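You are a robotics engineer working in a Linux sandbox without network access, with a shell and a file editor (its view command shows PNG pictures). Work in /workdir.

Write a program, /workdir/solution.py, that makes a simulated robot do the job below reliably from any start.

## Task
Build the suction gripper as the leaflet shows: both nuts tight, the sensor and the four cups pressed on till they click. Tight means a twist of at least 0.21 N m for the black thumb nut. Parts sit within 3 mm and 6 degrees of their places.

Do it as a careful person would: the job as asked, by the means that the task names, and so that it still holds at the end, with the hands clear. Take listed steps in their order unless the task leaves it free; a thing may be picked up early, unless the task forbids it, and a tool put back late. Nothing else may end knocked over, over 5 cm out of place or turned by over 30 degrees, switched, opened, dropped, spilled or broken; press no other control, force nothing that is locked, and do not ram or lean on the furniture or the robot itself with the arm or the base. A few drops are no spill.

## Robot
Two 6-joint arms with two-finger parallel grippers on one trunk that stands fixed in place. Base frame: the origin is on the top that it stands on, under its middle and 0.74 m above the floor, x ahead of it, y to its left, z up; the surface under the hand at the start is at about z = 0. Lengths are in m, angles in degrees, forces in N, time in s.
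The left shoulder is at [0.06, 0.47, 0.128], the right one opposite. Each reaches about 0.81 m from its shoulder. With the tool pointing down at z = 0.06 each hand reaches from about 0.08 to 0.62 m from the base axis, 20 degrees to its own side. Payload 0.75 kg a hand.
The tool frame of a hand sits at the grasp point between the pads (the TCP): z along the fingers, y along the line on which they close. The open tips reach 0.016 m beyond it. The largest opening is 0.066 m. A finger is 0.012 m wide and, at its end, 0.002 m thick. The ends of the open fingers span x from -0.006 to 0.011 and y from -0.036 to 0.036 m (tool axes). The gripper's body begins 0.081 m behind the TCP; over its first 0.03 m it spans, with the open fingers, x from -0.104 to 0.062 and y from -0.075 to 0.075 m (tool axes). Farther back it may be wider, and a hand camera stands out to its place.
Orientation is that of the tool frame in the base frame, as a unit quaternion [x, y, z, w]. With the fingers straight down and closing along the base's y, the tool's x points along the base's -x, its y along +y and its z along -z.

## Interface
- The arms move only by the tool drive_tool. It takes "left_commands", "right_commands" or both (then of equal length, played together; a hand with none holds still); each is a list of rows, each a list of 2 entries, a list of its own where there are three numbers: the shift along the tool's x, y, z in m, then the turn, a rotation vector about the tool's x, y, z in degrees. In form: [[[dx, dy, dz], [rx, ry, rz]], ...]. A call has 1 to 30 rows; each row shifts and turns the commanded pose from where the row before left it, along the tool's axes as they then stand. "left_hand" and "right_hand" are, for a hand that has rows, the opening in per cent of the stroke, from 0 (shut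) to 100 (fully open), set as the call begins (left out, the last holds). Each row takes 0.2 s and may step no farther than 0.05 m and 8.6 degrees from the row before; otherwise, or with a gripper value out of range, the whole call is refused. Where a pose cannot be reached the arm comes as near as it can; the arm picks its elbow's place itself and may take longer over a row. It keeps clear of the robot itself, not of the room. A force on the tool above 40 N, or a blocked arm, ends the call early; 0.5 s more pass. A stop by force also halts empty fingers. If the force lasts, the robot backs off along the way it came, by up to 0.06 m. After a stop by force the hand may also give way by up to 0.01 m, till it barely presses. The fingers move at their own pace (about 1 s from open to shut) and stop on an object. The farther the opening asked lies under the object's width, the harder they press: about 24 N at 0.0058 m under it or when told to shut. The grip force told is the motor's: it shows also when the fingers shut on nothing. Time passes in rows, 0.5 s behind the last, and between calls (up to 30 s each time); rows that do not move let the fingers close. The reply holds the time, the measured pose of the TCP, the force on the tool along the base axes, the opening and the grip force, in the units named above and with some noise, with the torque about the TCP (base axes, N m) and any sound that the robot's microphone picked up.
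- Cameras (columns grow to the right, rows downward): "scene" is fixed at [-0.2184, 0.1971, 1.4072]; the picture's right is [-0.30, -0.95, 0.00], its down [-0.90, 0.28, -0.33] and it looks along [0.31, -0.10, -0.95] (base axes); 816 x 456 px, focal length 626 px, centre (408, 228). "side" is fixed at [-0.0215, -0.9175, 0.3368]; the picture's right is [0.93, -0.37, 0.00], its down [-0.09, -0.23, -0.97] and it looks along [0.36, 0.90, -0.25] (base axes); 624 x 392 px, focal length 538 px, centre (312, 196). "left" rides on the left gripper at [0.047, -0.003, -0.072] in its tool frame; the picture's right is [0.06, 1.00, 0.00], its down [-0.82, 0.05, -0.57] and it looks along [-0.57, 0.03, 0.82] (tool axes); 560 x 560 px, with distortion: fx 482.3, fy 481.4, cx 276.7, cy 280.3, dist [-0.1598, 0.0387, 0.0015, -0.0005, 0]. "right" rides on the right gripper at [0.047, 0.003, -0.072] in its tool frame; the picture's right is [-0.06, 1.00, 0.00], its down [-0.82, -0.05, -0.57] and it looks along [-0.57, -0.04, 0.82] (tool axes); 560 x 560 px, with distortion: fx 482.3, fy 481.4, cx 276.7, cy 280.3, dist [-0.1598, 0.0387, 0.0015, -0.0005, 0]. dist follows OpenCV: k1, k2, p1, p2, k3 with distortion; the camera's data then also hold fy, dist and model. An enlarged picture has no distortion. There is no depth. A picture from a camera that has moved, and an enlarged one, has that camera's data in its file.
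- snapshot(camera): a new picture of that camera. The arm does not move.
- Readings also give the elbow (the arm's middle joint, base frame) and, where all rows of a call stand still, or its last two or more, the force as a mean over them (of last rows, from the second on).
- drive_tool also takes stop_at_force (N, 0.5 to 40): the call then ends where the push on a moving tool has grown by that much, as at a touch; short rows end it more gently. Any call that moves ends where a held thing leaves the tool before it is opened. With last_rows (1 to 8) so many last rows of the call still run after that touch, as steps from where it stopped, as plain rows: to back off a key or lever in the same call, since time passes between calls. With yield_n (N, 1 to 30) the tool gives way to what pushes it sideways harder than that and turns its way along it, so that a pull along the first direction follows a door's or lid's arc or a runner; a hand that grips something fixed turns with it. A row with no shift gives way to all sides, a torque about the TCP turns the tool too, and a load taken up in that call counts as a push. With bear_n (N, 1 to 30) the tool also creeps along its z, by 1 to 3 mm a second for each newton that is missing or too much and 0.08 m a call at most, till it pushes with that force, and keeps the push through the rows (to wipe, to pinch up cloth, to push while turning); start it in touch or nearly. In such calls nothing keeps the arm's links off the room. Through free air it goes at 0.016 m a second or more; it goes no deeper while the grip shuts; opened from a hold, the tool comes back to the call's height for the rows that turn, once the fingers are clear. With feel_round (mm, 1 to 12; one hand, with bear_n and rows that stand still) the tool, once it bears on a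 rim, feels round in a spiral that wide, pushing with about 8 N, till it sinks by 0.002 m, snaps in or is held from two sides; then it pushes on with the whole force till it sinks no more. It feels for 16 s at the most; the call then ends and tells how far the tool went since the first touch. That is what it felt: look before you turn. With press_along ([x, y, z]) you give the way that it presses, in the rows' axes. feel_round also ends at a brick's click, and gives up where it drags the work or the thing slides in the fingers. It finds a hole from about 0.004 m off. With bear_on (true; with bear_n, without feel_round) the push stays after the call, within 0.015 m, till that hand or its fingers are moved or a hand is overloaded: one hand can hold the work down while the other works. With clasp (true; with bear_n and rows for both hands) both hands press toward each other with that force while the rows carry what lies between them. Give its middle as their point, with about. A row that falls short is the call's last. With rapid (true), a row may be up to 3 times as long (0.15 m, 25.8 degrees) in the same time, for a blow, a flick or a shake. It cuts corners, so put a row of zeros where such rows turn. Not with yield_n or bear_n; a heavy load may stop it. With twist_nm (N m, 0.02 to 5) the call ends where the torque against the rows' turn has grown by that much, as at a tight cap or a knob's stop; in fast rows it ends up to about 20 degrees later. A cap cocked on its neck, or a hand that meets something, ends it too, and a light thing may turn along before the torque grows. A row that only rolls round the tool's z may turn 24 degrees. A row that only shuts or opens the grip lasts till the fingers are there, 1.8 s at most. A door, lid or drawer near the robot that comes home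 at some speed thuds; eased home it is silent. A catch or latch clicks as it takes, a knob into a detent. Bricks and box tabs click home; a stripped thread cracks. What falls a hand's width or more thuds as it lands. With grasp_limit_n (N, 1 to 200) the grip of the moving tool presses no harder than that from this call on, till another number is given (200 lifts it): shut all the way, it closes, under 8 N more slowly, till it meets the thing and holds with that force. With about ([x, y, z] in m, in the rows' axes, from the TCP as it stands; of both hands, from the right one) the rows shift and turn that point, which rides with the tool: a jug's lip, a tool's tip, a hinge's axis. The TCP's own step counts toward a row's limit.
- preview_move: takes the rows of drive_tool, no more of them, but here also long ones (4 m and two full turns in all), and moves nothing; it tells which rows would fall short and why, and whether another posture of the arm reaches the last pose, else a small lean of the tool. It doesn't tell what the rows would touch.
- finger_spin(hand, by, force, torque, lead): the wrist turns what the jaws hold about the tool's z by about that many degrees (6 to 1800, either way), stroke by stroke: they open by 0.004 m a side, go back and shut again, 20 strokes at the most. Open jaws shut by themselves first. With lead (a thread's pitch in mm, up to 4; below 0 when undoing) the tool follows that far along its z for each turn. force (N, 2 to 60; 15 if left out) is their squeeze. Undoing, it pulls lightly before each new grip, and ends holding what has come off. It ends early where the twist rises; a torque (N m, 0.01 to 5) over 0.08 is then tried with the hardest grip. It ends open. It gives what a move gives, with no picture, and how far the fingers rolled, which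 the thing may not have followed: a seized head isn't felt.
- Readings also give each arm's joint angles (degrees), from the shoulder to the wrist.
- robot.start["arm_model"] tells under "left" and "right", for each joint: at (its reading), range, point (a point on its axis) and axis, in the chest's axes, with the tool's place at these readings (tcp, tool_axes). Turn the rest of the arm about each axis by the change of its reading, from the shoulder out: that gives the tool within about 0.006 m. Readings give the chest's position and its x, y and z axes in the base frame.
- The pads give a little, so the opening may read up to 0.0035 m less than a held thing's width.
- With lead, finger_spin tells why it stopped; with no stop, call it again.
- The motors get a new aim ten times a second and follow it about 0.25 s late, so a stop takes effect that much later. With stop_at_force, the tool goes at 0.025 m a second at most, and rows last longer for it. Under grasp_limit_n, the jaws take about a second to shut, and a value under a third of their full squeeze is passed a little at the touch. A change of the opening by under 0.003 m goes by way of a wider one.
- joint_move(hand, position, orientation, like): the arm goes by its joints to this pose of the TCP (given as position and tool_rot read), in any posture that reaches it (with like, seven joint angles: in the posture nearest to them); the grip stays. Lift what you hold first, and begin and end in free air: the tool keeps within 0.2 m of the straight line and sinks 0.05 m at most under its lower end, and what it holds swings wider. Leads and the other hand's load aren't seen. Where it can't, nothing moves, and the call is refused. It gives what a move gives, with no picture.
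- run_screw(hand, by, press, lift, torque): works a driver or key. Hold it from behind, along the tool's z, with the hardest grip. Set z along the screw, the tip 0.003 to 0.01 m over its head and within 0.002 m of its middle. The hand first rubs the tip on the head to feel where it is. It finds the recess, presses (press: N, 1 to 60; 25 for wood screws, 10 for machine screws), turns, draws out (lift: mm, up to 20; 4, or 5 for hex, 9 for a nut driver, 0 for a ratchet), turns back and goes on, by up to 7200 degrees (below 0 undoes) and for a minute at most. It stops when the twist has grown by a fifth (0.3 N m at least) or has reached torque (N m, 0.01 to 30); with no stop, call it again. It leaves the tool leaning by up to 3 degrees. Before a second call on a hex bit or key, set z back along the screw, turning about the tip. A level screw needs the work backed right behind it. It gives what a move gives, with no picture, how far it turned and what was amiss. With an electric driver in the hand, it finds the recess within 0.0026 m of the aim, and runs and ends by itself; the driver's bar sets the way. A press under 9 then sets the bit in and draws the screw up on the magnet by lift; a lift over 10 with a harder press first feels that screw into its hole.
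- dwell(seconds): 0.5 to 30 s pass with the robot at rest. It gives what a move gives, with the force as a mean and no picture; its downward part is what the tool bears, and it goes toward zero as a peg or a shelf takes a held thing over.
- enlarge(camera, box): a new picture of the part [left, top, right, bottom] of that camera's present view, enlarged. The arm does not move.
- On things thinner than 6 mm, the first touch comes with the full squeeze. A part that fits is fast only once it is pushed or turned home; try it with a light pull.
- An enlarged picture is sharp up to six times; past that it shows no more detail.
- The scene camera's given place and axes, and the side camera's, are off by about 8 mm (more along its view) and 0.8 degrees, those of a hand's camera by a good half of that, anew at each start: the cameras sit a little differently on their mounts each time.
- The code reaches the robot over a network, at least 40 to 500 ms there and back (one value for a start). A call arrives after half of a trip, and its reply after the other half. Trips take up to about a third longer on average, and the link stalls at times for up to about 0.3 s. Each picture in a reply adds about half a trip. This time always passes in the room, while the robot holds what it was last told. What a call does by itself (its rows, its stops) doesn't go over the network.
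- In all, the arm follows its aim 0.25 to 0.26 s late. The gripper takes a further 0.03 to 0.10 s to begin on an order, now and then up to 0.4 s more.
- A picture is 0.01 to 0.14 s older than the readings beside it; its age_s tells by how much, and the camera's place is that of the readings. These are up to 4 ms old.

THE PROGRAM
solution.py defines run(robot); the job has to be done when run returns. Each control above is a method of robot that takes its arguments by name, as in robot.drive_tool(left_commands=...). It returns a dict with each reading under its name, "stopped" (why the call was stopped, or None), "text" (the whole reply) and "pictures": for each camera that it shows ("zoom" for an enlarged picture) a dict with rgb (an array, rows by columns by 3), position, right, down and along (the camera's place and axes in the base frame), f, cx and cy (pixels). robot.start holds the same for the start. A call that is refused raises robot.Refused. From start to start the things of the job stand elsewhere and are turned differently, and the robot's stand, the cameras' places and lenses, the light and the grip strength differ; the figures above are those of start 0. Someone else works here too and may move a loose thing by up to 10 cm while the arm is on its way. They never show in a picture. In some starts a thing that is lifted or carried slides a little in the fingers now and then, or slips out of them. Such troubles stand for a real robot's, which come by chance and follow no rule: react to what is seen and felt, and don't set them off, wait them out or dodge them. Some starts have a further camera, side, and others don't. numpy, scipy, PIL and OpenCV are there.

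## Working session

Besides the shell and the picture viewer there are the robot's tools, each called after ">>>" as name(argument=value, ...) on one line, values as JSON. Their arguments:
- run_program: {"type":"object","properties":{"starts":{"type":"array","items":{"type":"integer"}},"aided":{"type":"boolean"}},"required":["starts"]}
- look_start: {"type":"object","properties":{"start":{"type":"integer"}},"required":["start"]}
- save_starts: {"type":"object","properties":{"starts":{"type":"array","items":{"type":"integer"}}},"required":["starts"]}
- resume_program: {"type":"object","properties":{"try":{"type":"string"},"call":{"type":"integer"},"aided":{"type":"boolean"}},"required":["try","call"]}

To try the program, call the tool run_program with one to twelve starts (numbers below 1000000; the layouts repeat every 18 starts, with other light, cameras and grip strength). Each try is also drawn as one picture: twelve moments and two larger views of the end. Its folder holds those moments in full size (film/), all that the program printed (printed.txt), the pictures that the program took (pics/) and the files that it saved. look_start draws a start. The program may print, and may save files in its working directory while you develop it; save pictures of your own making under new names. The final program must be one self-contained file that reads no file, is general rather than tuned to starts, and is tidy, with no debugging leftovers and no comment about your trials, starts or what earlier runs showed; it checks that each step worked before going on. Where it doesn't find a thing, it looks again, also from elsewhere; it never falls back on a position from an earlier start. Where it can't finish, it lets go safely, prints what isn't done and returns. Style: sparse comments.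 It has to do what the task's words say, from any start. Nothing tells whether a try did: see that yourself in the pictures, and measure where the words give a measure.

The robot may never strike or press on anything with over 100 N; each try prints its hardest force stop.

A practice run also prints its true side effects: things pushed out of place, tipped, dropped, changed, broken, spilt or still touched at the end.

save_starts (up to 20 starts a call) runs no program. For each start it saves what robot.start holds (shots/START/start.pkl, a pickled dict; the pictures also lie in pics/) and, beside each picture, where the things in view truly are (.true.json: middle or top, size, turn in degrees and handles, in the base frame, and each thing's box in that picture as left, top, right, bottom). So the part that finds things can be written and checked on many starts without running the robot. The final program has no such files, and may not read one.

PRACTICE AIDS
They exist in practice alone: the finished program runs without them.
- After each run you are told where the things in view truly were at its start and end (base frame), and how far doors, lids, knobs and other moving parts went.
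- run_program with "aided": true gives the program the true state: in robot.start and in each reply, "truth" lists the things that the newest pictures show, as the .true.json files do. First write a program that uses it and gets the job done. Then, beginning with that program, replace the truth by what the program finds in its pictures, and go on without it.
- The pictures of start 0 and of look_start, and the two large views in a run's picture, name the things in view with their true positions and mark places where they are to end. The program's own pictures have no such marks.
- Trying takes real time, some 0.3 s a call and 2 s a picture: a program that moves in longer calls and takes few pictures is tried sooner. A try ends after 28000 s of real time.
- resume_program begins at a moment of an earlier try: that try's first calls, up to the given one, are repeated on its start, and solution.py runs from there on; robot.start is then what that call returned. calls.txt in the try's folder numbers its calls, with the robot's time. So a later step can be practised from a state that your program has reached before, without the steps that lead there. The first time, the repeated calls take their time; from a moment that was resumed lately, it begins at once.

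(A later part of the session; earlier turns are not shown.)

```bash
cd /workdir/dev; cat p5_arm.py
```

```text
# ---------------------------------------------------------------- the arms

class Trouble(Exception):
    """A step did not go as planned."""


MOUNTS = {"left": pose(turn(np.array([-28.1, -26.45, 83.65]) * DEG), (0.0473, -0.0031, -0.0709)),
          "right": pose(turn(np.array([-26.9, -28.5, 90.2]) * DEG), (0.0473, 0.0033, -0.0714))}
POSE_UNITS = np.repeat([MM, DEG], 3)
WIDEST = 0.066
PAD = np.array([4.5, 0, 12]) * MM
STIFFNESS = np.array([43, 265, 227, 10.4, 37, 10.4])
# Joint offsets, sag under the arm's weight, and the set of the base and of the gripper.
ERROR_SIZES = np.r_[np.array([1.3, 0.7, 0.6, 2.2, 1.8, 3.5, 0.8, 0.8, 2.5]) * DEG,
                    np.repeat([1.0, 0.3, 1.2, 0.35], 3) * np.tile(POSE_UNITS, 2)]


def weight_levers(q):
    """How hard gravity pulls on each joint, as a lever in metres."""
    fore = about_y(q[1] + q[2])
    rolled = fore @ about_z(q[3])
    tool = rolled @ about_y(q[4])[:, 2]
    moment = 0.1 * np.cross(tool, -Z)
    elbow = 0.22 * fore[0, 2] + 0.55 * moment[1]
    return np.array([0, 0.28 * np.sin(q[1] + ELBOW_SET) + elbow, elbow, moment @ fore[:, 2], moment @ rolled[:, 1], 0])


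def friction_band(q):
    """The middle and half width of the band in which an aim can lead the joints without moving them."""
    levers = weight_levers(q)
    middle = -np.array([0, 0.3, 0, 0, 0, 0]) - np.array([0, 2.6, 1.6, 11, 3, 0]) * levers
    half = np.array([0.11, 0.5, 0.45, 0.2, 0.2, 0.15]) + np.array([0, 1.0, 0, 0, 0, 0]) * np.abs(levers)
    return middle * DEG, half * DEG


def cholesky(covariance):
    values, vectors = np.linalg.eigh(covariance / np.outer(POSE_UNITS, POSE_UNITS))
    return POSE_UNITS[:, None] * vectors * np.sqrt(np.maximum(values, 1e-6))


def derivative(function, x, sizes):
    """How a pose changes with each of its parameters."""
    base = function(x)
    return np.stack([difference(function(x + 0.01 * step), base) / (0.01 * step.sum()) for step in np.diag(sizes)], 1)


class Arm:
    def __init__(self, robot, name):
        self.robot, self.name = robot, name
        self.side = 1 if name == "left" else -1
        self.shoulder = np.array([0.06, 0.47 * self.side, 0.128])
        self.signs = np.array([-self.side, 1, 1, -self.side, 1, -self.side])
        self.errors = np.zeros(len(ERROR_SIZES))
        self.mount = MOUNTS[name]
        self.mount_doubt = np.diag(np.square([5.5, 5.5, 5.5, 0.5, 0.5, 0.5] * POSE_UNITS))
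        self.learnt = np.zeros((2, 6))
        self.offsets = []
        self.aim = None
        self.held = self.grip = None
        self.clicked = False
        self.table_tones = []
        self.read(robot.start)

    def read(self, reply):
        q = np.delete(reply[self.name + "_joint angles"], 2) * DEG * self.signs
        told = pose(Rotation.from_quat(reply[self.name + "_tool_rot"]).as_matrix(), reply[self.name + "_position"])
        weights = 0.035 * DEG / (0.12 * POSE_UNITS)
        J = jacobian(q, self.shoulder) * weights[:, None]
        miss = difference(told, forward(q, self.shoulder)) * weights
        self.q = q + np.linalg.solve(J.T @ J + np.eye(6), J.T @ miss)
        self.opening = reply[self.name + "_opening"]
        self.twist = reply[self.name + "_torque"][2]
        self.clicked |= any(word in str(reply.get("heard")) for word in ("snap", "click"))
        return reply

    def tool(self, q=None, errors=None):
        """Where the tool truly is at these readings."""
        q = self.q if q is None else q
        e = self.errors if errors is None else errors
        bent = q + e[:6] + np.array([0, e[6], e[7], e[8], e[8], 0]) * weight_levers(q) * (0, 2, 2, 1, 1, 0)
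        return nudge(forward(bent, self.shoulder), e[9:15], self.shoulder) @ pose(turn(e[18:]), e[15:18])

    def camera(self):
        return self.tool() @ self.mount

    def joints(self, T):
        """The readings at which the tool is truly at T."""
        q = backward(T, self.shoulder)
        for _ in range(3):
            if not np.isnan(q[0]):
                q = backward(T @ inverse(self.tool(q)) @ forward(q, self.shoulder), self.shoulder)
        return q

    def call(self, control, **arguments):
        reply = self.read(getattr(self.robot, control)(**arguments))
        if reply["stopped"]:
            self.aim = self.q
        return reply

    def take_aim(self, q):
        """Sends the arm to known aims, which the rows that follow build on."""
        T = forward(q + friction_band(q)[0], self.shoulder)
        self.aim = backward(T, self.shoulder)
        self.call("joint_move", hand=self.name, position=T[:3, 3].tolist(),
                  orientation=Rotation.from_matrix(T[:3, :3]).as_quat().tolist(),
                  like=np.insert(self.aim * self.signs / DEG, 2, 0).tolist())

    def send(self, aims, opening=None, **options):
        rows = []
        for aim in aims:
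            gap = np.abs(difference(forward(aim, self.shoulder), forward(self.aim, self.shoulder)))
            count = int(max(np.linalg.norm(gap[:3]) / 0.045, np.linalg.norm(gap[3:]) / (7.8 * DEG))) + 1
            for via in np.linspace(self.aim, aim, count + 1)[1:]:
                step = inverse(forward(self.aim, self.shoulder)) @ forward(via, self.shoulder)
                rows.append([step[:3, 3].tolist(), (turn_vector(step[:3, :3]) / DEG).tolist()])
                self.aim = via
        return self.drive(rows, opening, **options)

    def drive(self, rows, opening=None, **options):
        if opening is not None:
            options[self.name + "_hand"] = float(np.clip(100 * opening / WIDEST, 0, 100))
        for first in range(0, len(rows), 30):
            reply = self.call("drive_tool", **{self.name + "_commands": rows[first:first + 30]}, **options)
            if reply["stopped"]:
                break
        return reply

    def lead(self, q, way):
        """The aim that drags each joint to q, moving the way given (-1 to 1)."""
        middle, half = friction_band(q)
        down, up = middle - half + self.learnt[0], middle + half + self.learnt[1]
        return q + (up + down) / 2 + way * (up - down) / 2

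    def follow(self, path, learn=0.0, **options):
        """Drives through joint readings, one row each, allowing for sag and friction."""
        start = self.q
        steps = np.diff([start] + list(path), axis=0)
        share = np.linalg.norm(steps, axis=1, keepdims=True)
        ways = np.clip(steps * share.sum() / np.maximum(share, 1e-9) / (0.06 * DEG), -1, 1)
        for row in range(1, len(ways)):
            ways[row] = ways[row] if share[row] > 1e-9 else ways[row - 1]
        reply = self.send([self.lead(q, way) for q, way in zip(path, ways)], **options)
        if learn and not reply["stopped"]:
            miss = np.clip(path[-1] - self.q, -0.6 * DEG, 0.6 * DEG)
            stuck = np.abs(self.q - start) < 0.3 * np.abs(path[-1] - start)
            self.learnt += np.where(stuck, miss + 0.04 * DEG * ways[-1], learn * miss) * [ways[-1] < -0.9, ways[-1] > 0.9]
            self.learnt = np.clip(self.learnt, -0.7 * DEG, 0.7 * DEG)
        return reply

    def paces(self, a, b, length, angle):
        """How many steps it takes between two postures if none is to be longer than these."""
        far = np.linalg.norm(forward(a, self.shoulder)[:3, 3] - forward(b, self.shoulder)[:3, 3])
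        return int(max(far / length, np.abs(b - a).max() / angle)) + 1

    def travel(self, path, **options):
        """Drives through postures, easing in at each."""
        rows = []
        for a, b in zip([self.q] + path, path):
            if not np.array_equal(a, b):
                count = self.paces(a, b, 35 * MM, 7 * DEG)
                rows += [a + (b - a) * share / count for share in [*range(1, count), count - 0.35, count]]
        return self.follow(rows + [path[-1]], **options)

    def line(self, T, pace, learn=0.0, **options):
        """Moves the tool straight to T, by so many metres a row."""
        start = self.tool()
        gap = difference(T, start)
        count = int(max(np.linalg.norm(gap[:3]), 0.15 * np.linalg.norm(gap[3:])) / pace) + 1
        shares = np.linspace(0, 1, count + 1)[1:]
        if pace > 4 * MM and count > 1:
            shares = np.r_[shares[:-1], 1 - np.array([0.4, 0.12, 0]) / count]
        path = [self.joints(nudge(start, gap * share)) for share in shares]
        if np.isnan(path).any():
            raise Trouble("out of reach")
        return self.follow(path, learn, **options)

    def rest(self, rows=1, **options):
        return self.send([self.aim] * rows, **options)

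    def relax(self, rows=1, **options):
        """Takes the aim back to the middle of the friction band, so that the arm neither creeps nor presses."""
        return self.send([self.lead(self.q, 0)] * rows, **options)

    def bring(self, q, point, place, R):
        """Readings near q that put a point of the tool at a place with the elbow left alone, the tool nearly at R."""
        q, free = q.copy(), [0, 1, 3, 4, 5]
        weights = np.repeat([1 / (0.02 * MM), 1 / DEG], 3)
        for _ in range(3):
            now, J = self.tool(q), jacobian(q, self.shoulder)
            J[:3] += np.cross(J[3:].T, now[:3, :3] @ point).T
            wish = np.r_[place - apply(now, point), turn_vector(R @ now[:3, :3].T)]
            q[free] += np.linalg.lstsq(J[:, free] * weights[:, None], wish * weights, rcond=None)[0]
        return q

    def stroke(self, T, point, offset=np.zeros(3), pace=2 * MM, learn=0.0, **options):
        """Takes a point of the tool to where T puts it, plus an offset; the elbow, which jitters most, stays still."""
        start, goal = apply(self.tool(), point), apply(T, point) + offset
        count = int(np.linalg.norm(goal - start) / pace) + 1
        path = [self.q]
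        for share in np.linspace(0, 1, count + 1)[1:]:
            place = start + (goal - start) * share
            if not offset[:2].any() and goal[2] < start[2]:
                place[:2] = goal[:2]
            path.append(self.bring(path[-1], point, place, T[:3, :3]))
        return self.follow(path[1:], learn, **options)

    def approach(self, T, point, height, across, **options):
        """Brings a point of the tool to a height over where T puts it, coming from above."""
        q = self.bring(self.joints(T), point, apply(T, point) + (height + 8 * MM) * Z, T[:3, :3])
        if not np.isfinite(q).all():
            raise Trouble("out of reach")
        count = self.paces(self.q, q, 8 * MM, 4 * DEG)
        self.follow([*np.linspace(self.q, q, count + 1)[1:], q], 0.3, **options)
        self.stroke(T, point, height * Z, learn=0.5)
        return self.settle(T, point, height, across)

    def roll(self, angle, pace=23.9 * DEG, **options):
        """Turns the last joint alone, by so much a row."""
        count = int(abs(angle) / pace) + 1
        self.aim = self.aim + np.r_[np.zeros(5), angle]
        return self.drive([[[0, 0, 0], [0, 0, angle / count / DEG]]] * count, **options)

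    def feel_round(self, width):
        """Lets a held part that bears on a rim seek its hole."""
        return self.drive([[[0, 0, 0], [0, 0, 0]]] * 3, bear_n=4, feel_round=width / MM,
                          press_along=(-self.tool()[2, :3]).tolist())

    def press(self, force, point, rows=4, **options):
        """Pushes straight down at a point of the tool, by the aims that make the joints' springs bear that force."""
        J = jacobian(self.q, self.shoulder)
        load = -force * (J[2] + np.cross(J[3:].T, self.tool()[:3, :3] @ point)[:, 2])
        aim = self.lead(self.q, np.array([0, 1, 0, 0, 0, 0])) + load / STIFFNESS
        return self.send(list(np.linspace(self.aim, aim, rows + 1)[1:]) + [aim], **options)

    def settle(self, T, point, height, across, along=1.2 * MM, tries=8):
        """Corrects till a point of the tool stands so high over where T puts it; tells what is left."""
        for attempt in range(tries + 1):
            miss = apply(T, point) + height * Z - apply(self.tool(), point)
            if np.hypot(*miss[:2]) < across and abs(miss[2]) < along or attempt == tries:
                return miss
            J = jacobian(self.q, self.shoulder)
            J[:3] += np.cross(J[3:].T, self.tool()[:3, :3] @ point).T
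            scale = np.array([across, across, along, *[0.7 * DEG] * 3])
            wish = np.r_[miss, np.zeros(3)] / scale
            self.follow([self.q + sparse_step(J / scale[:, None], wish)], learn=0.4)

    def view(self):
        view = View(self.robot.snapshot(camera=self.name)["pictures"][self.name])
        # The picture is newer than the readings; its stated place tells how far the arm has crept since.
        self.offsets.append(view.camera[:3, 3] - (forward(self.q, self.shoulder) @ MOUNTS[self.name])[:3, 3])
        crept = self.offsets[-1] - np.median(self.offsets, 0) * (1, 1, 0)
        J = jacobian(self.q, self.shoulder)[:3, :3]
        self.q = self.q + np.r_[np.linalg.solve(J.T @ J + 0.003 * np.eye(3), J.T @ crept), 0, 0, 0]
        view.camera = self.camera()
        return view

    def mask_fingers(self, view):
        for side in (-1, 1):
            hull = apply(inverse(self.mount), finger_points(FINGER_HULL, self.opening, side))
            view.ignore(view.shadow(np.vstack([np.linspace(a, b, 12) for a, b in itertools.combinations(hull, 2)])))

    def in_hand(self):
        """The solids of the fingers and of what they hold, in the camera's frame."""
        solids = fingers_model(self.opening).solids
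        if self.held:
            solids += self.held.kind.model.solids.moved(self.held.T)
        return solids.moved(inverse(self.mount))

    def see_held(self, view):
        """Measures how the held part sits in the fingers; tells whether it is there."""
        fingers = fingers_model(self.opening + 0.6 * MM).solids.moved(inverse(self.mount))
        to_camera, kind = inverse(self.mount), self.held.kind
        lever = np.eye(6)
        lever[:3, 3:] = np.cross(np.eye(3), to_camera[:3, :3] @ (self.held.T[:3, 3] - PAD)).T
        for sizes in ((2, 0.7, 2, 1.5, 4, 1.5), (5, 1, 5, 3, 14, 3)):
            modes = lever @ np.kron(np.eye(2), to_camera[:3, :3]) * sizes * POSE_UNITS
            match = locate(view, kind.model, to_camera @ self.held.T, modes, fingers)
            if match.support > 0.3 and match.x @ match.x < 25:
                self.held.T = self.mount @ match.T
                return True
        return False

    def see_fingers(self, view):
        """Refines the camera's place on the gripper by the fingers' outline."""
        T = inverse(self.mount)
        lever = np.eye(6)
        lever[:3, 3:] = np.cross(np.eye(3), T[:3, 3]).T
        modes = lever @ cholesky(self.mount_doubt)
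        match = locate(view, fingers_model(self.opening), T, modes)
        if match.support > 0.45:
            self.mount = inverse(match.T)
            modes = np.linalg.solve(lever, modes)
            self.mount_doubt = modes @ np.linalg.inv(match.information + np.eye(6)) @ modes.T
        return match


def sparse_step(J, wish):
    """The joint change that does most of what is wished with few joints, since each that moves adds jitter."""
    best = None
    for count in (1, 2, 3, 4):
        for chosen in map(list, itertools.combinations(range(6), count)):
            change = np.zeros(6)
            change[chosen] = np.linalg.lstsq(J[:, chosen], wish, rcond=None)[0]
            cost = np.sum(np.square(J @ change - wish)) + np.sum(np.square(J[:, chosen] * 0.07 * DEG))
            if best is None or cost < best[0]:
                best = cost, change
    return best[1]


class Calibration:
    """Estimates the errors of both arms and the place of the body from pictures of the body."""
    UNMODELLED = np.diag(np.square([0.3, 0.3, 0.5, 0.25, 0.25, 0.15] * POSE_UNITS))

    def __init__(self, arms, place):
        self.arms = arms
        self.model = BODY
        self.sizes = np.r_[ERROR_SIZES, ERROR_SIZES, 18 * MM, 18 * MM, 3 * DEG]
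        self.x, self.P = np.r_[np.zeros(2 * len(ERROR_SIZES)), place], np.diag(self.sizes ** 2)
        self.loosen(0, 0)

    def loosen(self, distance, angle):
        """Folds the sightings into the prior and allows that the body has moved since."""
        self.P[-3:, -3:] += np.diag(np.square([distance, distance, angle]))
        self.prior, self.sightings = (self.x, self.P), []

    def body(self, x=None):
        x = self.x if x is None else x
        return pose(about_z(x[-1]), (x[-3], x[-2], 0))

    def share(self, arm):
        return self.arms.index(arm) * len(ERROR_SIZES) + np.arange(len(ERROR_SIZES))

    def doubt(self, arm, T):
        """The covariance that the arm's errors give to a thing at T as seen in its camera."""
        share = self.share(arm)
        H = derivative(lambda e: inverse(arm.tool(errors=e) @ arm.mount) @ T, self.x[share], ERROR_SIZES)
        return H @ self.P[np.ix_(share, share)] @ H.T + self.UNMODELLED

    def expect(self, arm, q):
        """The body's pose in the arm's camera, and its derivative."""
        def seen(y):
            return inverse(arm.tool(q, y[:-3]) @ arm.mount) @ self.body(y)

        used = np.r_[self.share(arm), -3:0]
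        H = np.zeros((6, len(self.x)))
        H[:, used] = derivative(seen, self.x[used], self.sizes[used])
        return seen(self.x[used]), H

    def observe(self, arm, view, blockers=None, least=0.3):
        T, H = self.expect(arm, arm.q)
        modes = cholesky(H @ self.P @ H.T + self.UNMODELLED)
        match = locate(view, self.model, T, modes, blockers)
        match.good = match.support > least and match.count > 60 and match.x @ match.x < 40
        if match.good:
            if len(self.sightings) > 14:
                self.loosen(0, 0)
            spread = modes @ np.linalg.inv(match.information + 0.02 * np.eye(6))
            self.sightings.append((arm, arm.q, nudge(match.T, spread @ match.x),
                                   np.linalg.inv(spread @ modes.T + self.UNMODELLED)))
            self.solve()
            view.camera = arm.camera()
        return match

    def solve(self):
        for _ in range(3):
            information = np.linalg.inv(self.prior[1])
            pull = information @ (self.prior[0] - self.x)
            for arm, q, seen, weight in self.sightings:
                T, H = self.expect(arm, q)
                information = information + H.T @ weight @ H
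                pull = pull + H.T @ weight @ difference(seen, T)
            self.P = np.linalg.inv(information)
            self.x = self.x + self.P @ pull
        for arm in self.arms:
            arm.errors = self.x[self.share(arm)]
```

```bash
cd /workdir/dev; cat p9_job.py
```

```text
# ---------------------------------------------------------------- the job

RELAY_COST = 2.5
CLEAR = 40 * MM
TIGHT = 0.33
FINGERTIP = (4.6, 0, 17)


def prices(reaches):
    return np.array([reach.cost + reach.grip.cost / 2 if reach else np.inf for reach in reaches])


def cheapest(reaches, what):
    if not any(reaches):
        raise Trouble("no way to reach " + what)
    return reaches[prices(reaches).argmin()]


class Job(Cell):
    def build(self):
        self.set_up()
        self.explore()
        for step in self.steps:
            while not all(seat.done for seat in step):
                stock = [part.middle() for part in self.loose if part.kind is step[0].kind] or [np.zeros(3)]
                self.complete(max((seat for seat in step if not seat.done),
                                  key=lambda seat: np.linalg.norm(self.place(seat)[:3, 3] - np.mean(stock, 0))))

    def complete(self, seat):
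        for attempt in range(8):
            try:
                if attempt:
                    self.recover(seat)
                if not seat.filled:
                    self.fit(self.fetch(seat), seat)
                    self.review(seat)
                if seat.kind is NUT:
                    self.screw_down(seat)
                elif seat.kind in (SENSOR, CUP) and not seat.done:
                    self.push_home(seat)
                seat.done = True
                return
            except (Trouble, self.robot.Refused) as trouble:
                reason = trouble
        raise Trouble("%s: %s" % (seat.kind.name, reason))

    def place(self, seat):
        return self.body() @ seat.pose()

    def reaches(self, kind, T, grips, without=None, focus=None, arms=None):
        rooms = [self.room(arm, without) for arm in arms or self.arms]
        return [room.reach(kind, T, grip, focus) for room in rooms for grip in grips]

    def plan(self, seat, parts):
        """Chooses a part and a way to take it; also tells how to set it down, if it cannot go straight to the seat."""
        kind = seat.kind
        ends = prices(self.reaches(kind, self.place(seat), kind.grips, focus=self.body()[:3, 3]))
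        ends += [(2 * grip.angle / np.pi) ** 2 if kind is not NUT or grip is kind.grips[0] else np.inf
                 for grip in kind.grips] * 2
        picks = [self.reaches(kind, part.T, kind.grips, part) for part in parts]
        taking = np.array([prices(pick) + 2 * part.failures for part, pick in zip(parts, picks)])
        part = parts[taking.min(1).argmin()]
        stops, risks, onward, via = [], [], ends, np.full((1, len(ends)), np.inf)
        for slant in kind.leans[kind.leans < 2]:
            if (taking + onward).min() < taking.min() + ends.min() + RELAY_COST * (1 + (slant > 0)) + 0.5:
                break
            for spot, attitude in itertools.product(self.free_spots(part), kind.attitudes(8)):
                if attitude[0] == slant:
                    stops.append(self.reaches(kind, kind.resting(spot, *attitude), kind.grips))
                    risks.append(RELAY_COST + 1.5 * (slant > 0))
            table = np.array([prices(stop) for stop in stops]).reshape(-1, len(ends))
            for _ in range(3 * bool(stops)):
                via = table + ((table + onward).min(1) + risks)[:, None]
                onward = np.minimum(ends, via.min(0))
        index, hold = np.unravel_index((taking + onward).argmin(), taking.shape)
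        if not np.isfinite(taking[index, hold] + onward[hold]):
            return parts[index], None, None
        return parts[index], picks[index][hold], stops[via[:, hold].argmin()][hold] if onward[hold] < ends[hold] else None

    def fetch(self, seat):
        """Gets a part into a hand that can take it to the seat, by way of the table if need be."""
        kind = seat.kind
        for _ in range(12):
            parts = [part for part in self.loose if part.kind is kind]
            if not parts:
                self.search(kind, self.last_place)
                continue
            part, pick, _ = self.plan(seat, parts)
            self.last_place = part.middle()
            if not self.inspect(part, pick and pick.arm) or part.kind is not kind:
                continue
            _, pick, drop = self.plan(seat, [part])
            if not pick:
                self.make_room(part)
            elif self.grasp(part, pick):
                if not drop:
                    return pick.arm
                self.put(drop)
        raise Trouble("could not get hold of one")

    def make_room(self, part):
        """Sets aside the nearest part that can be taken."""
        for other in sorted(self.loose, key=lambda other: other.gap(part.middle())):
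            if other is not part and other.gap(part.middle()) < 0.09 and self.inspect(other):
                picks = self.reaches(other.kind, other.T, other.kind.grips, other)
                if any(picks):
                    pick = cheapest(picks, "it")
                    if self.grasp(other, pick):
                        self.set_aside(pick.arm)
                    return
        raise Trouble("no room to take it")

    def grasp(self, part, reach):
        """Takes a part up; tells False if it is no longer where it was seen."""
        arm, kind, point = reach.arm, part.kind, reach.grip.point
        part.failures += 1
        self.move(arm, arm.joints(shift(*CLEAR * reach.way) @ reach.tool), reach.opening)
        view = arm.view()
        arm.mask_fingers(view)
        match = fit_on_table(view, kind.model, part.T @ reach.spin, solids_of(self.things(part)), 3, 4)
        if match.support < 0.3 or match.x @ match.x > 20:
            return False
        tool = match.T @ inverse(reach.grip.G)
        if reach.way[2] > 0.99:
            arm.approach(tool, point, 20 * MM, 1.5 * MM)
        else:
            arm.line(shift(*22 * MM * reach.way) @ tool, 6 * MM)
            arm.settle(shift(*22 * MM * reach.way) @ tool, point, 0, 1.5 * MM)
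        arm.stroke(tool, point, 1.5 * MM * reach.way, 3 * MM, learn=0.5)
        arm.settle(tool, point, 0, 1 * MM, tries=4)
        arm.relax(3, opening=0, grasp_limit_n=200)
        if not -4.5 * MM < arm.opening - reach.grip.width < 2 * MM:
            self.let_go(arm, reach.opening, reach.way)
            raise Trouble("the fingers did not close on it")
        self.loose.remove(part)
        arm.held, arm.grip = Part(kind, inverse(arm.tool()) @ match.T), reach.grip
        self.draw_back(arm, reach.way)
        self.check_hold(arm, arm.view())
        return True

    def draw_back(self, arm, way=Z, length=CLEAR):
        if way[2] > 0.99:
            arm.stroke(arm.tool(), PAD, length * way, 4 * MM)
        else:
            arm.line(shift(*length * way) @ arm.tool(), 4 * MM)

    def let_go(self, arm, opening, way=Z):
        arm.relax(2)
        arm.rest(2, opening=opening)
        arm.held = None
        self.draw_back(arm, way)

    def check_hold(self, arm, view):
        if arm.opening < arm.grip.width / 3:
            arm.held = None
            raise Trouble("it has slipped out")
        if not arm.see_held(view):
            raise Trouble("it has shifted in the fingers")

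    def put(self, reach):
        """Sets the held part on the table."""
        arm, kind, T = reach.arm, reach.arm.held.kind, reach.tool @ reach.grip.G
        self.move(arm, arm.joints(shift(*CLEAR * reach.way) @ reach.tool))
        arm.see_held(arm.view())
        tool = T @ inverse(arm.held.T)
        arm.approach(tool, PAD, 6 * MM, 2.5 * MM)
        arm.stroke(tool, PAD, -1.5 * MM * Z, 1.5 * MM)
        self.last_place = T[:3, 3]
        self.loose.append(Part(kind, T))
        self.let_go(arm, reach.opening, reach.way)

    def set_aside(self, arm):
        kind, grip = arm.held.kind, arm.grip._replace(G=arm.held.T)
        spots = self.free_spots(Part(kind, arm.tool() @ grip.G))
        for slant in kind.leans:
            drops = [drop for spot in spots for attitude in kind.attitudes(8) if attitude[0] == slant
                     for drop in self.reaches(kind, kind.resting(spot, *attitude), [grip], arms=[arm])]
            if any(drops):
                return self.put(cheapest(drops, "the table"))
        raise Trouble("no place to set it down")

    def sight(self, arm, seat):
        """Measures the held part and the seat in one picture; gives the seat's pose, or None."""
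        view = arm.view()
        self.check_hold(arm, view)
        arm.mask_fingers(view)
        match = self.calibration.observe(arm, view, arm.in_hand())
        return arm.camera() @ match.T @ seat.pose() if match.good else None

    def fit(self, arm, seat):
        """Takes the held part to its seat, slides it on, and presses it if it is one that clicks."""
        kind = seat.kind
        reach = cheapest(self.reaches(kind, self.place(seat), [arm.grip._replace(G=arm.held.T)],
                                      focus=self.body()[:3, 3], arms=[arm]), "its seat")
        over = arm.joints(shift(z=kind.travel + 25 * MM) @ reach.tool)
        self.move(arm, self.room(arm).raised(over, reach.tool[2, 3] + 0.15 - seat.pose()[2, 3]))
        self.last_place = self.place(seat)[:3, 3]
        T = self.sight(arm, seat)
        if T is None:
            raise Trouble("the body is not where it was")

        def goal():
            return T @ reach.spin @ inverse(arm.held.T)

        def foot():
            return (arm.held.T @ inverse(reach.spin))[:3, 3]

        def miss():
            return apply(arm.tool(), foot()) - T[:3, 3]

        def entered():
            return miss()[2] < kind.travel - 2 * MM and np.hypot(*miss()[:2]) < 3.5 * MM

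        arm.clicked = False
        for attempt in range(5):
            arm.approach(goal(), foot(), kind.travel + 14 * MM, 2.5 * MM)
            seen = self.sight(arm, seat)
            T = T if seen is None else seen
            arm.stroke(goal(), foot(), (kind.travel + 4 * MM) * Z, learn=0.5)
            arm.settle(goal(), foot(), kind.travel + 4 * MM, 0.55 * MM)
            arm.stroke(goal(), foot(), (kind.travel - 6 * MM) * Z, 1.5 * MM)
            if not entered() and attempt:
                arm.feel_round(4 * MM)
                arm.see_held(arm.view())
            if entered() or arm.clicked:
                break
            self.draw_back(arm, length=18 * MM)
        else:
            raise Trouble("it does not go on")
        if kind is not NUT:
            arm.stroke(goal(), foot(), (1 if kind is SPRING else -2) * MM * Z, 2 * MM)
        if kind is CROSS_ARM:
            for angle in (2, -2, 3.5, -3.5):
                if miss()[2] > 2.5 * MM:
                    arm.stroke(nudge(goal(), np.r_[0, 0, 0, Z * angle * DEG], T[:3, 3]), foot(), -2 * MM * Z)
        if kind in (SENSOR, CUP):
            seat.done = self.press_till_click(arm, foot(), (6, 9, 11.5, 14))
        self.fill(seat)
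        self.let_go(arm, reach.opening)

    def press_till_click(self, arm, point, forces):
        for force in forces:
            if not arm.clicked:
                arm.press(force, point)
        return arm.clicked

    def push_home(self, seat):
        """Presses on a part's top with the shut fingers."""
        pokes = grips(0, seat.kind.height / MM, range(-40, 41, 10), FINGERTIP)
        reach = cheapest(self.reaches(seat.kind, shift(z=4 * MM) @ self.place(seat), pokes, focus=self.body()[:3, 3]), "its top")
        arm, point = reach.arm, reach.grip.point
        self.move(arm, arm.joints(shift(z=30 * MM) @ reach.tool), 0)
        view = arm.view()
        arm.mask_fingers(view)
        self.calibration.observe(arm, view)
        tool = self.place(seat) @ reach.spin @ inverse(reach.grip.G)
        arm.approach(tool, point, 4 * MM, 1 * MM)
        arm.stroke(tool, point, -3 * MM * Z)
        arm.clicked = False
        clicked = self.press_till_click(arm, point, (5, 8, 11, 14, 17, 20))
        self.let_go(arm, 0)
        if not clicked:
            raise Trouble("no click")

    def measure(self, seat, view, body, lift=0.0):
        """The pose of a seat's part in the body's frame, if it shows there; body is the body's pose in the view."""
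        others = self.assembly(other for other in self.seats if other.filled and other is not seat)
        T = body @ shift(z=lift) @ seat.pose()
        modes = np.kron(np.eye(2), T[:3, :3]) * (0.8, 0.8, 3, 1.5, 1.5, 2) * POSE_UNITS
        match = locate(view, seat.kind.model, T, modes, others.solids.moved(body))
        return inverse(body) @ match.T if match.support > 0.27 else None

    def review(self, seat, lift=None):
        """Checks by a picture that a part sits in its seat; a nut may stand so much higher."""
        lift = 7.4 * MM * (seat.kind is NUT) if lift is None else lift
        for swing in (0, 60, -60):
            top = apply(self.place(seat), (seat.kind.height + 14 * MM) * Z)
            arm = min(self.arms, key=lambda arm: np.linalg.norm(top - arm.shoulder))
            arm, view = self.look_at(top, 0.17, [arm], azimuth=bearing(top - arm.shoulder) + swing * DEG, tilt=18 * DEG)
            arm.mask_fingers(view)
            body = self.calibration.observe(arm, view)
            T = self.measure(seat, view, body.T, lift) if body.good else None
            if T is not None:
                miss = np.abs(difference(T, shift(z=lift) @ seat.pose()))
                if (miss < (2.5, 2.5, 3, 6, 6, 6) * POSE_UNITS).all():
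                    if seat.kind is CROSS_ARM:
                        seat.offset = upright(T, seat.offset[2, 3])
                        self.fill(seat)
                    return
        self.fill(seat, False)
        seat.done = False
        raise Trouble("it is not in its seat")

    def centre_on(self, arm, T, point, height):
        """Finds the nut near T, squares the fingers to its flats and brings a point of the tool onto its axis."""
        view = arm.view()
        arm.mask_fingers(view)
        for across in (1.5, 7):
            match = max((fit_on_table(view, KNOB, pose(about_z(a * DEG), T[:3, 3]), Solids(), across, 6) for a in (0, 15)),
                        key=lambda match: match.score)
            if match.support > 0.35:
                break
        else:
            raise Trouble("the nut is out of sight")
        T, now = upright(match.T, match.T[2, 3]), arm.tool()
        twist = wrap(bearing(now[:3, 0]) - bearing(T[:3, 0]), 30 * DEG)
        if abs(twist) > 1.5 * DEG:
            arm.roll(twist + 30 * DEG * (arm.aim[5] + twist < JOINT_LOW[5] + 2 * DEG))
        R = turn(np.cross(arm.tool()[:3, 2], -Z)) @ arm.tool()[:3, :3]
        tool = pose(R, T[:3, 3] + height * Z - R @ point)
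        gap = np.abs(difference(tool, arm.tool()))
        if gap[2] > 10 * MM:
            arm.approach(tool, point, 2 * MM, 1 * MM)
        elif (gap > np.repeat([2, 1.2], 3) * POSE_UNITS).any():
            arm.stroke(tool, point, learn=0.5)
        arm.settle(tool, point, 0, 0.8 * MM, 1.5 * MM, tries=5)
        return T

    def spin(self, arm, pace):
        """Turns the pinched nut on by one stroke; tells whether it resists."""
        for _ in range(3):
            angle = min(100 * DEG, 162 * DEG - arm.aim[5])
            if arm.roll(angle, pace, twist_nm=0.15)["stopped"] or arm.opening < 26 * MM:
                return True
        return False

    def screw_down(self, seat):
        """Spins a nut down stroke by stroke, then tightens it with the hardest grip."""
        T = shift(z=7.4 * MM) @ self.place(seat)
        self.fill(seat, False)
        reaches = self.reaches(NUT, T, NUT.grips[:1], focus=self.body()[:3, 3])
        self.fill(seat)
        reach = cheapest(reaches, "the nut")
        arm, loose = reach.arm, 42 * MM
        self.move(arm, np.r_[arm.joints(shift(z=25 * MM) @ reach.tool)[:5], -150 * DEG], loose)
        self.calibration.loosen(4 * MM, 4 * DEG)
        bottom = self.place(seat)[2, 3]
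        for stroke in range(16):
            T = self.centre_on(arm, T, 11 * MM * Z, 10 * MM)
            rest, sink = T[2, 3] - bottom, np.array([0, 1, 0, 0, 0, 0])
            arm.send([arm.lead(arm.q + sink * 0.25 * DEG * (rest > 6.9 * MM), sink)] * 4, opening=0, grasp_limit_n=10)
            start = arm.aim[5]
            resists = self.spin(arm, (23.9 if rest > 2.5 * MM else 7) * DEG)
            snug = resists and rest < 3.5 * MM
            if resists and not snug:
                arm.roll(max(start - arm.aim[5], -120 * DEG))
            arm.relax(2, opening=loose)
            arm.roll(-150 * DEG + wrap(arm.aim[5], 30 * DEG) - arm.aim[5])
            if snug:
                break
        else:
            raise Trouble("the nut does not run down")
        self.centre_on(arm, T, np.array([3, 0, 11]) * MM, 10 * MM)
        arm.relax(3, opening=0, grasp_limit_n=200)
        twists = [0, 0]
        while min(twists[-2:]) < TIGHT and len(twists) < 45 and arm.opening > 25 * MM:
            arm.roll(1.2 * DEG * (twists[-1] < TIGHT + 0.03), 0.7 * DEG)
            twists.append(abs(arm.twist))
        self.let_go(arm, loose)
        if min(twists[-2:]) < TIGHT:
            raise Trouble("the nut is not tight")
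        self.review(seat, 0)
        self.review(min(self.steps[0], key=lambda arm_seat: abs(arm_seat.offset[0, 3] - seat.offset[0, 3])))

    def recover(self, seat):
        """Gets the hands clear and empty, and makes sure where the body stands."""
        for arm in self.arms:
            arm.relax(1)
            if arm.held and arm.opening < arm.grip.width / 3:
                arm.held = None
            if self.room(arm).slack(arm.q, arm.opening) < 10 * MM:
                self.draw_back(arm)
            if arm.held:
                self.set_aside(arm)
        self.find_body()

    def find_body(self):
        for attempt in range(4):
            if attempt:
                for arm in self.arms:
                    self.travel(arm, self.parking(arm))
                x, y, yaw = self.calibration.x[-3:]
                seen = scan([self.scene()], self.calibration.model, (x - 0.13, x + 0.13), (y - 0.13, y + 0.13),
                            yaw + np.arange(-90, 90, 4) * DEG, 4 * MM)[0][1]
                self.calibration.x[-3:] = *seen[:2, 3], bearing(seen[:3, 0])
            self.calibration.loosen(*((18 * MM, 3 * DEG) if attempt else (5 * MM, 4 * DEG)))
            arm, view = self.look_at(self.body()[:3, 3] + 0.08 * Z, 0.25, tilt=8 * attempt * DEG)
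            arm.mask_fingers(view)
            if self.calibration.observe(arm, view).good:
                return
        raise Trouble("the body is not to be found")

    def finish(self):
        """Leaves the hands empty and clear, and tells what is not done."""
        for arm in self.arms:
            try:
                if arm.held:
                    self.draw_back(arm)
                    self.set_aside(arm)
                self.travel(arm, self.parking(arm))
            except (Trouble, self.robot.Refused) as trouble:
                print("The %s hand is not parked: %s" % (arm.name, trouble))
        left = collections.Counter(seat.kind.name for seat in self.seats if not seat.done)
        print("Not done: " + ", ".join("%d x %s" % (n, name) for name, n in left.items()) if left else "Done.")


def run(robot):
    job = Job(robot)
    try:
        job.build()
    except (Trouble, robot.Refused) as trouble:
        print("Stopped:", trouble)
    job.finish()
```

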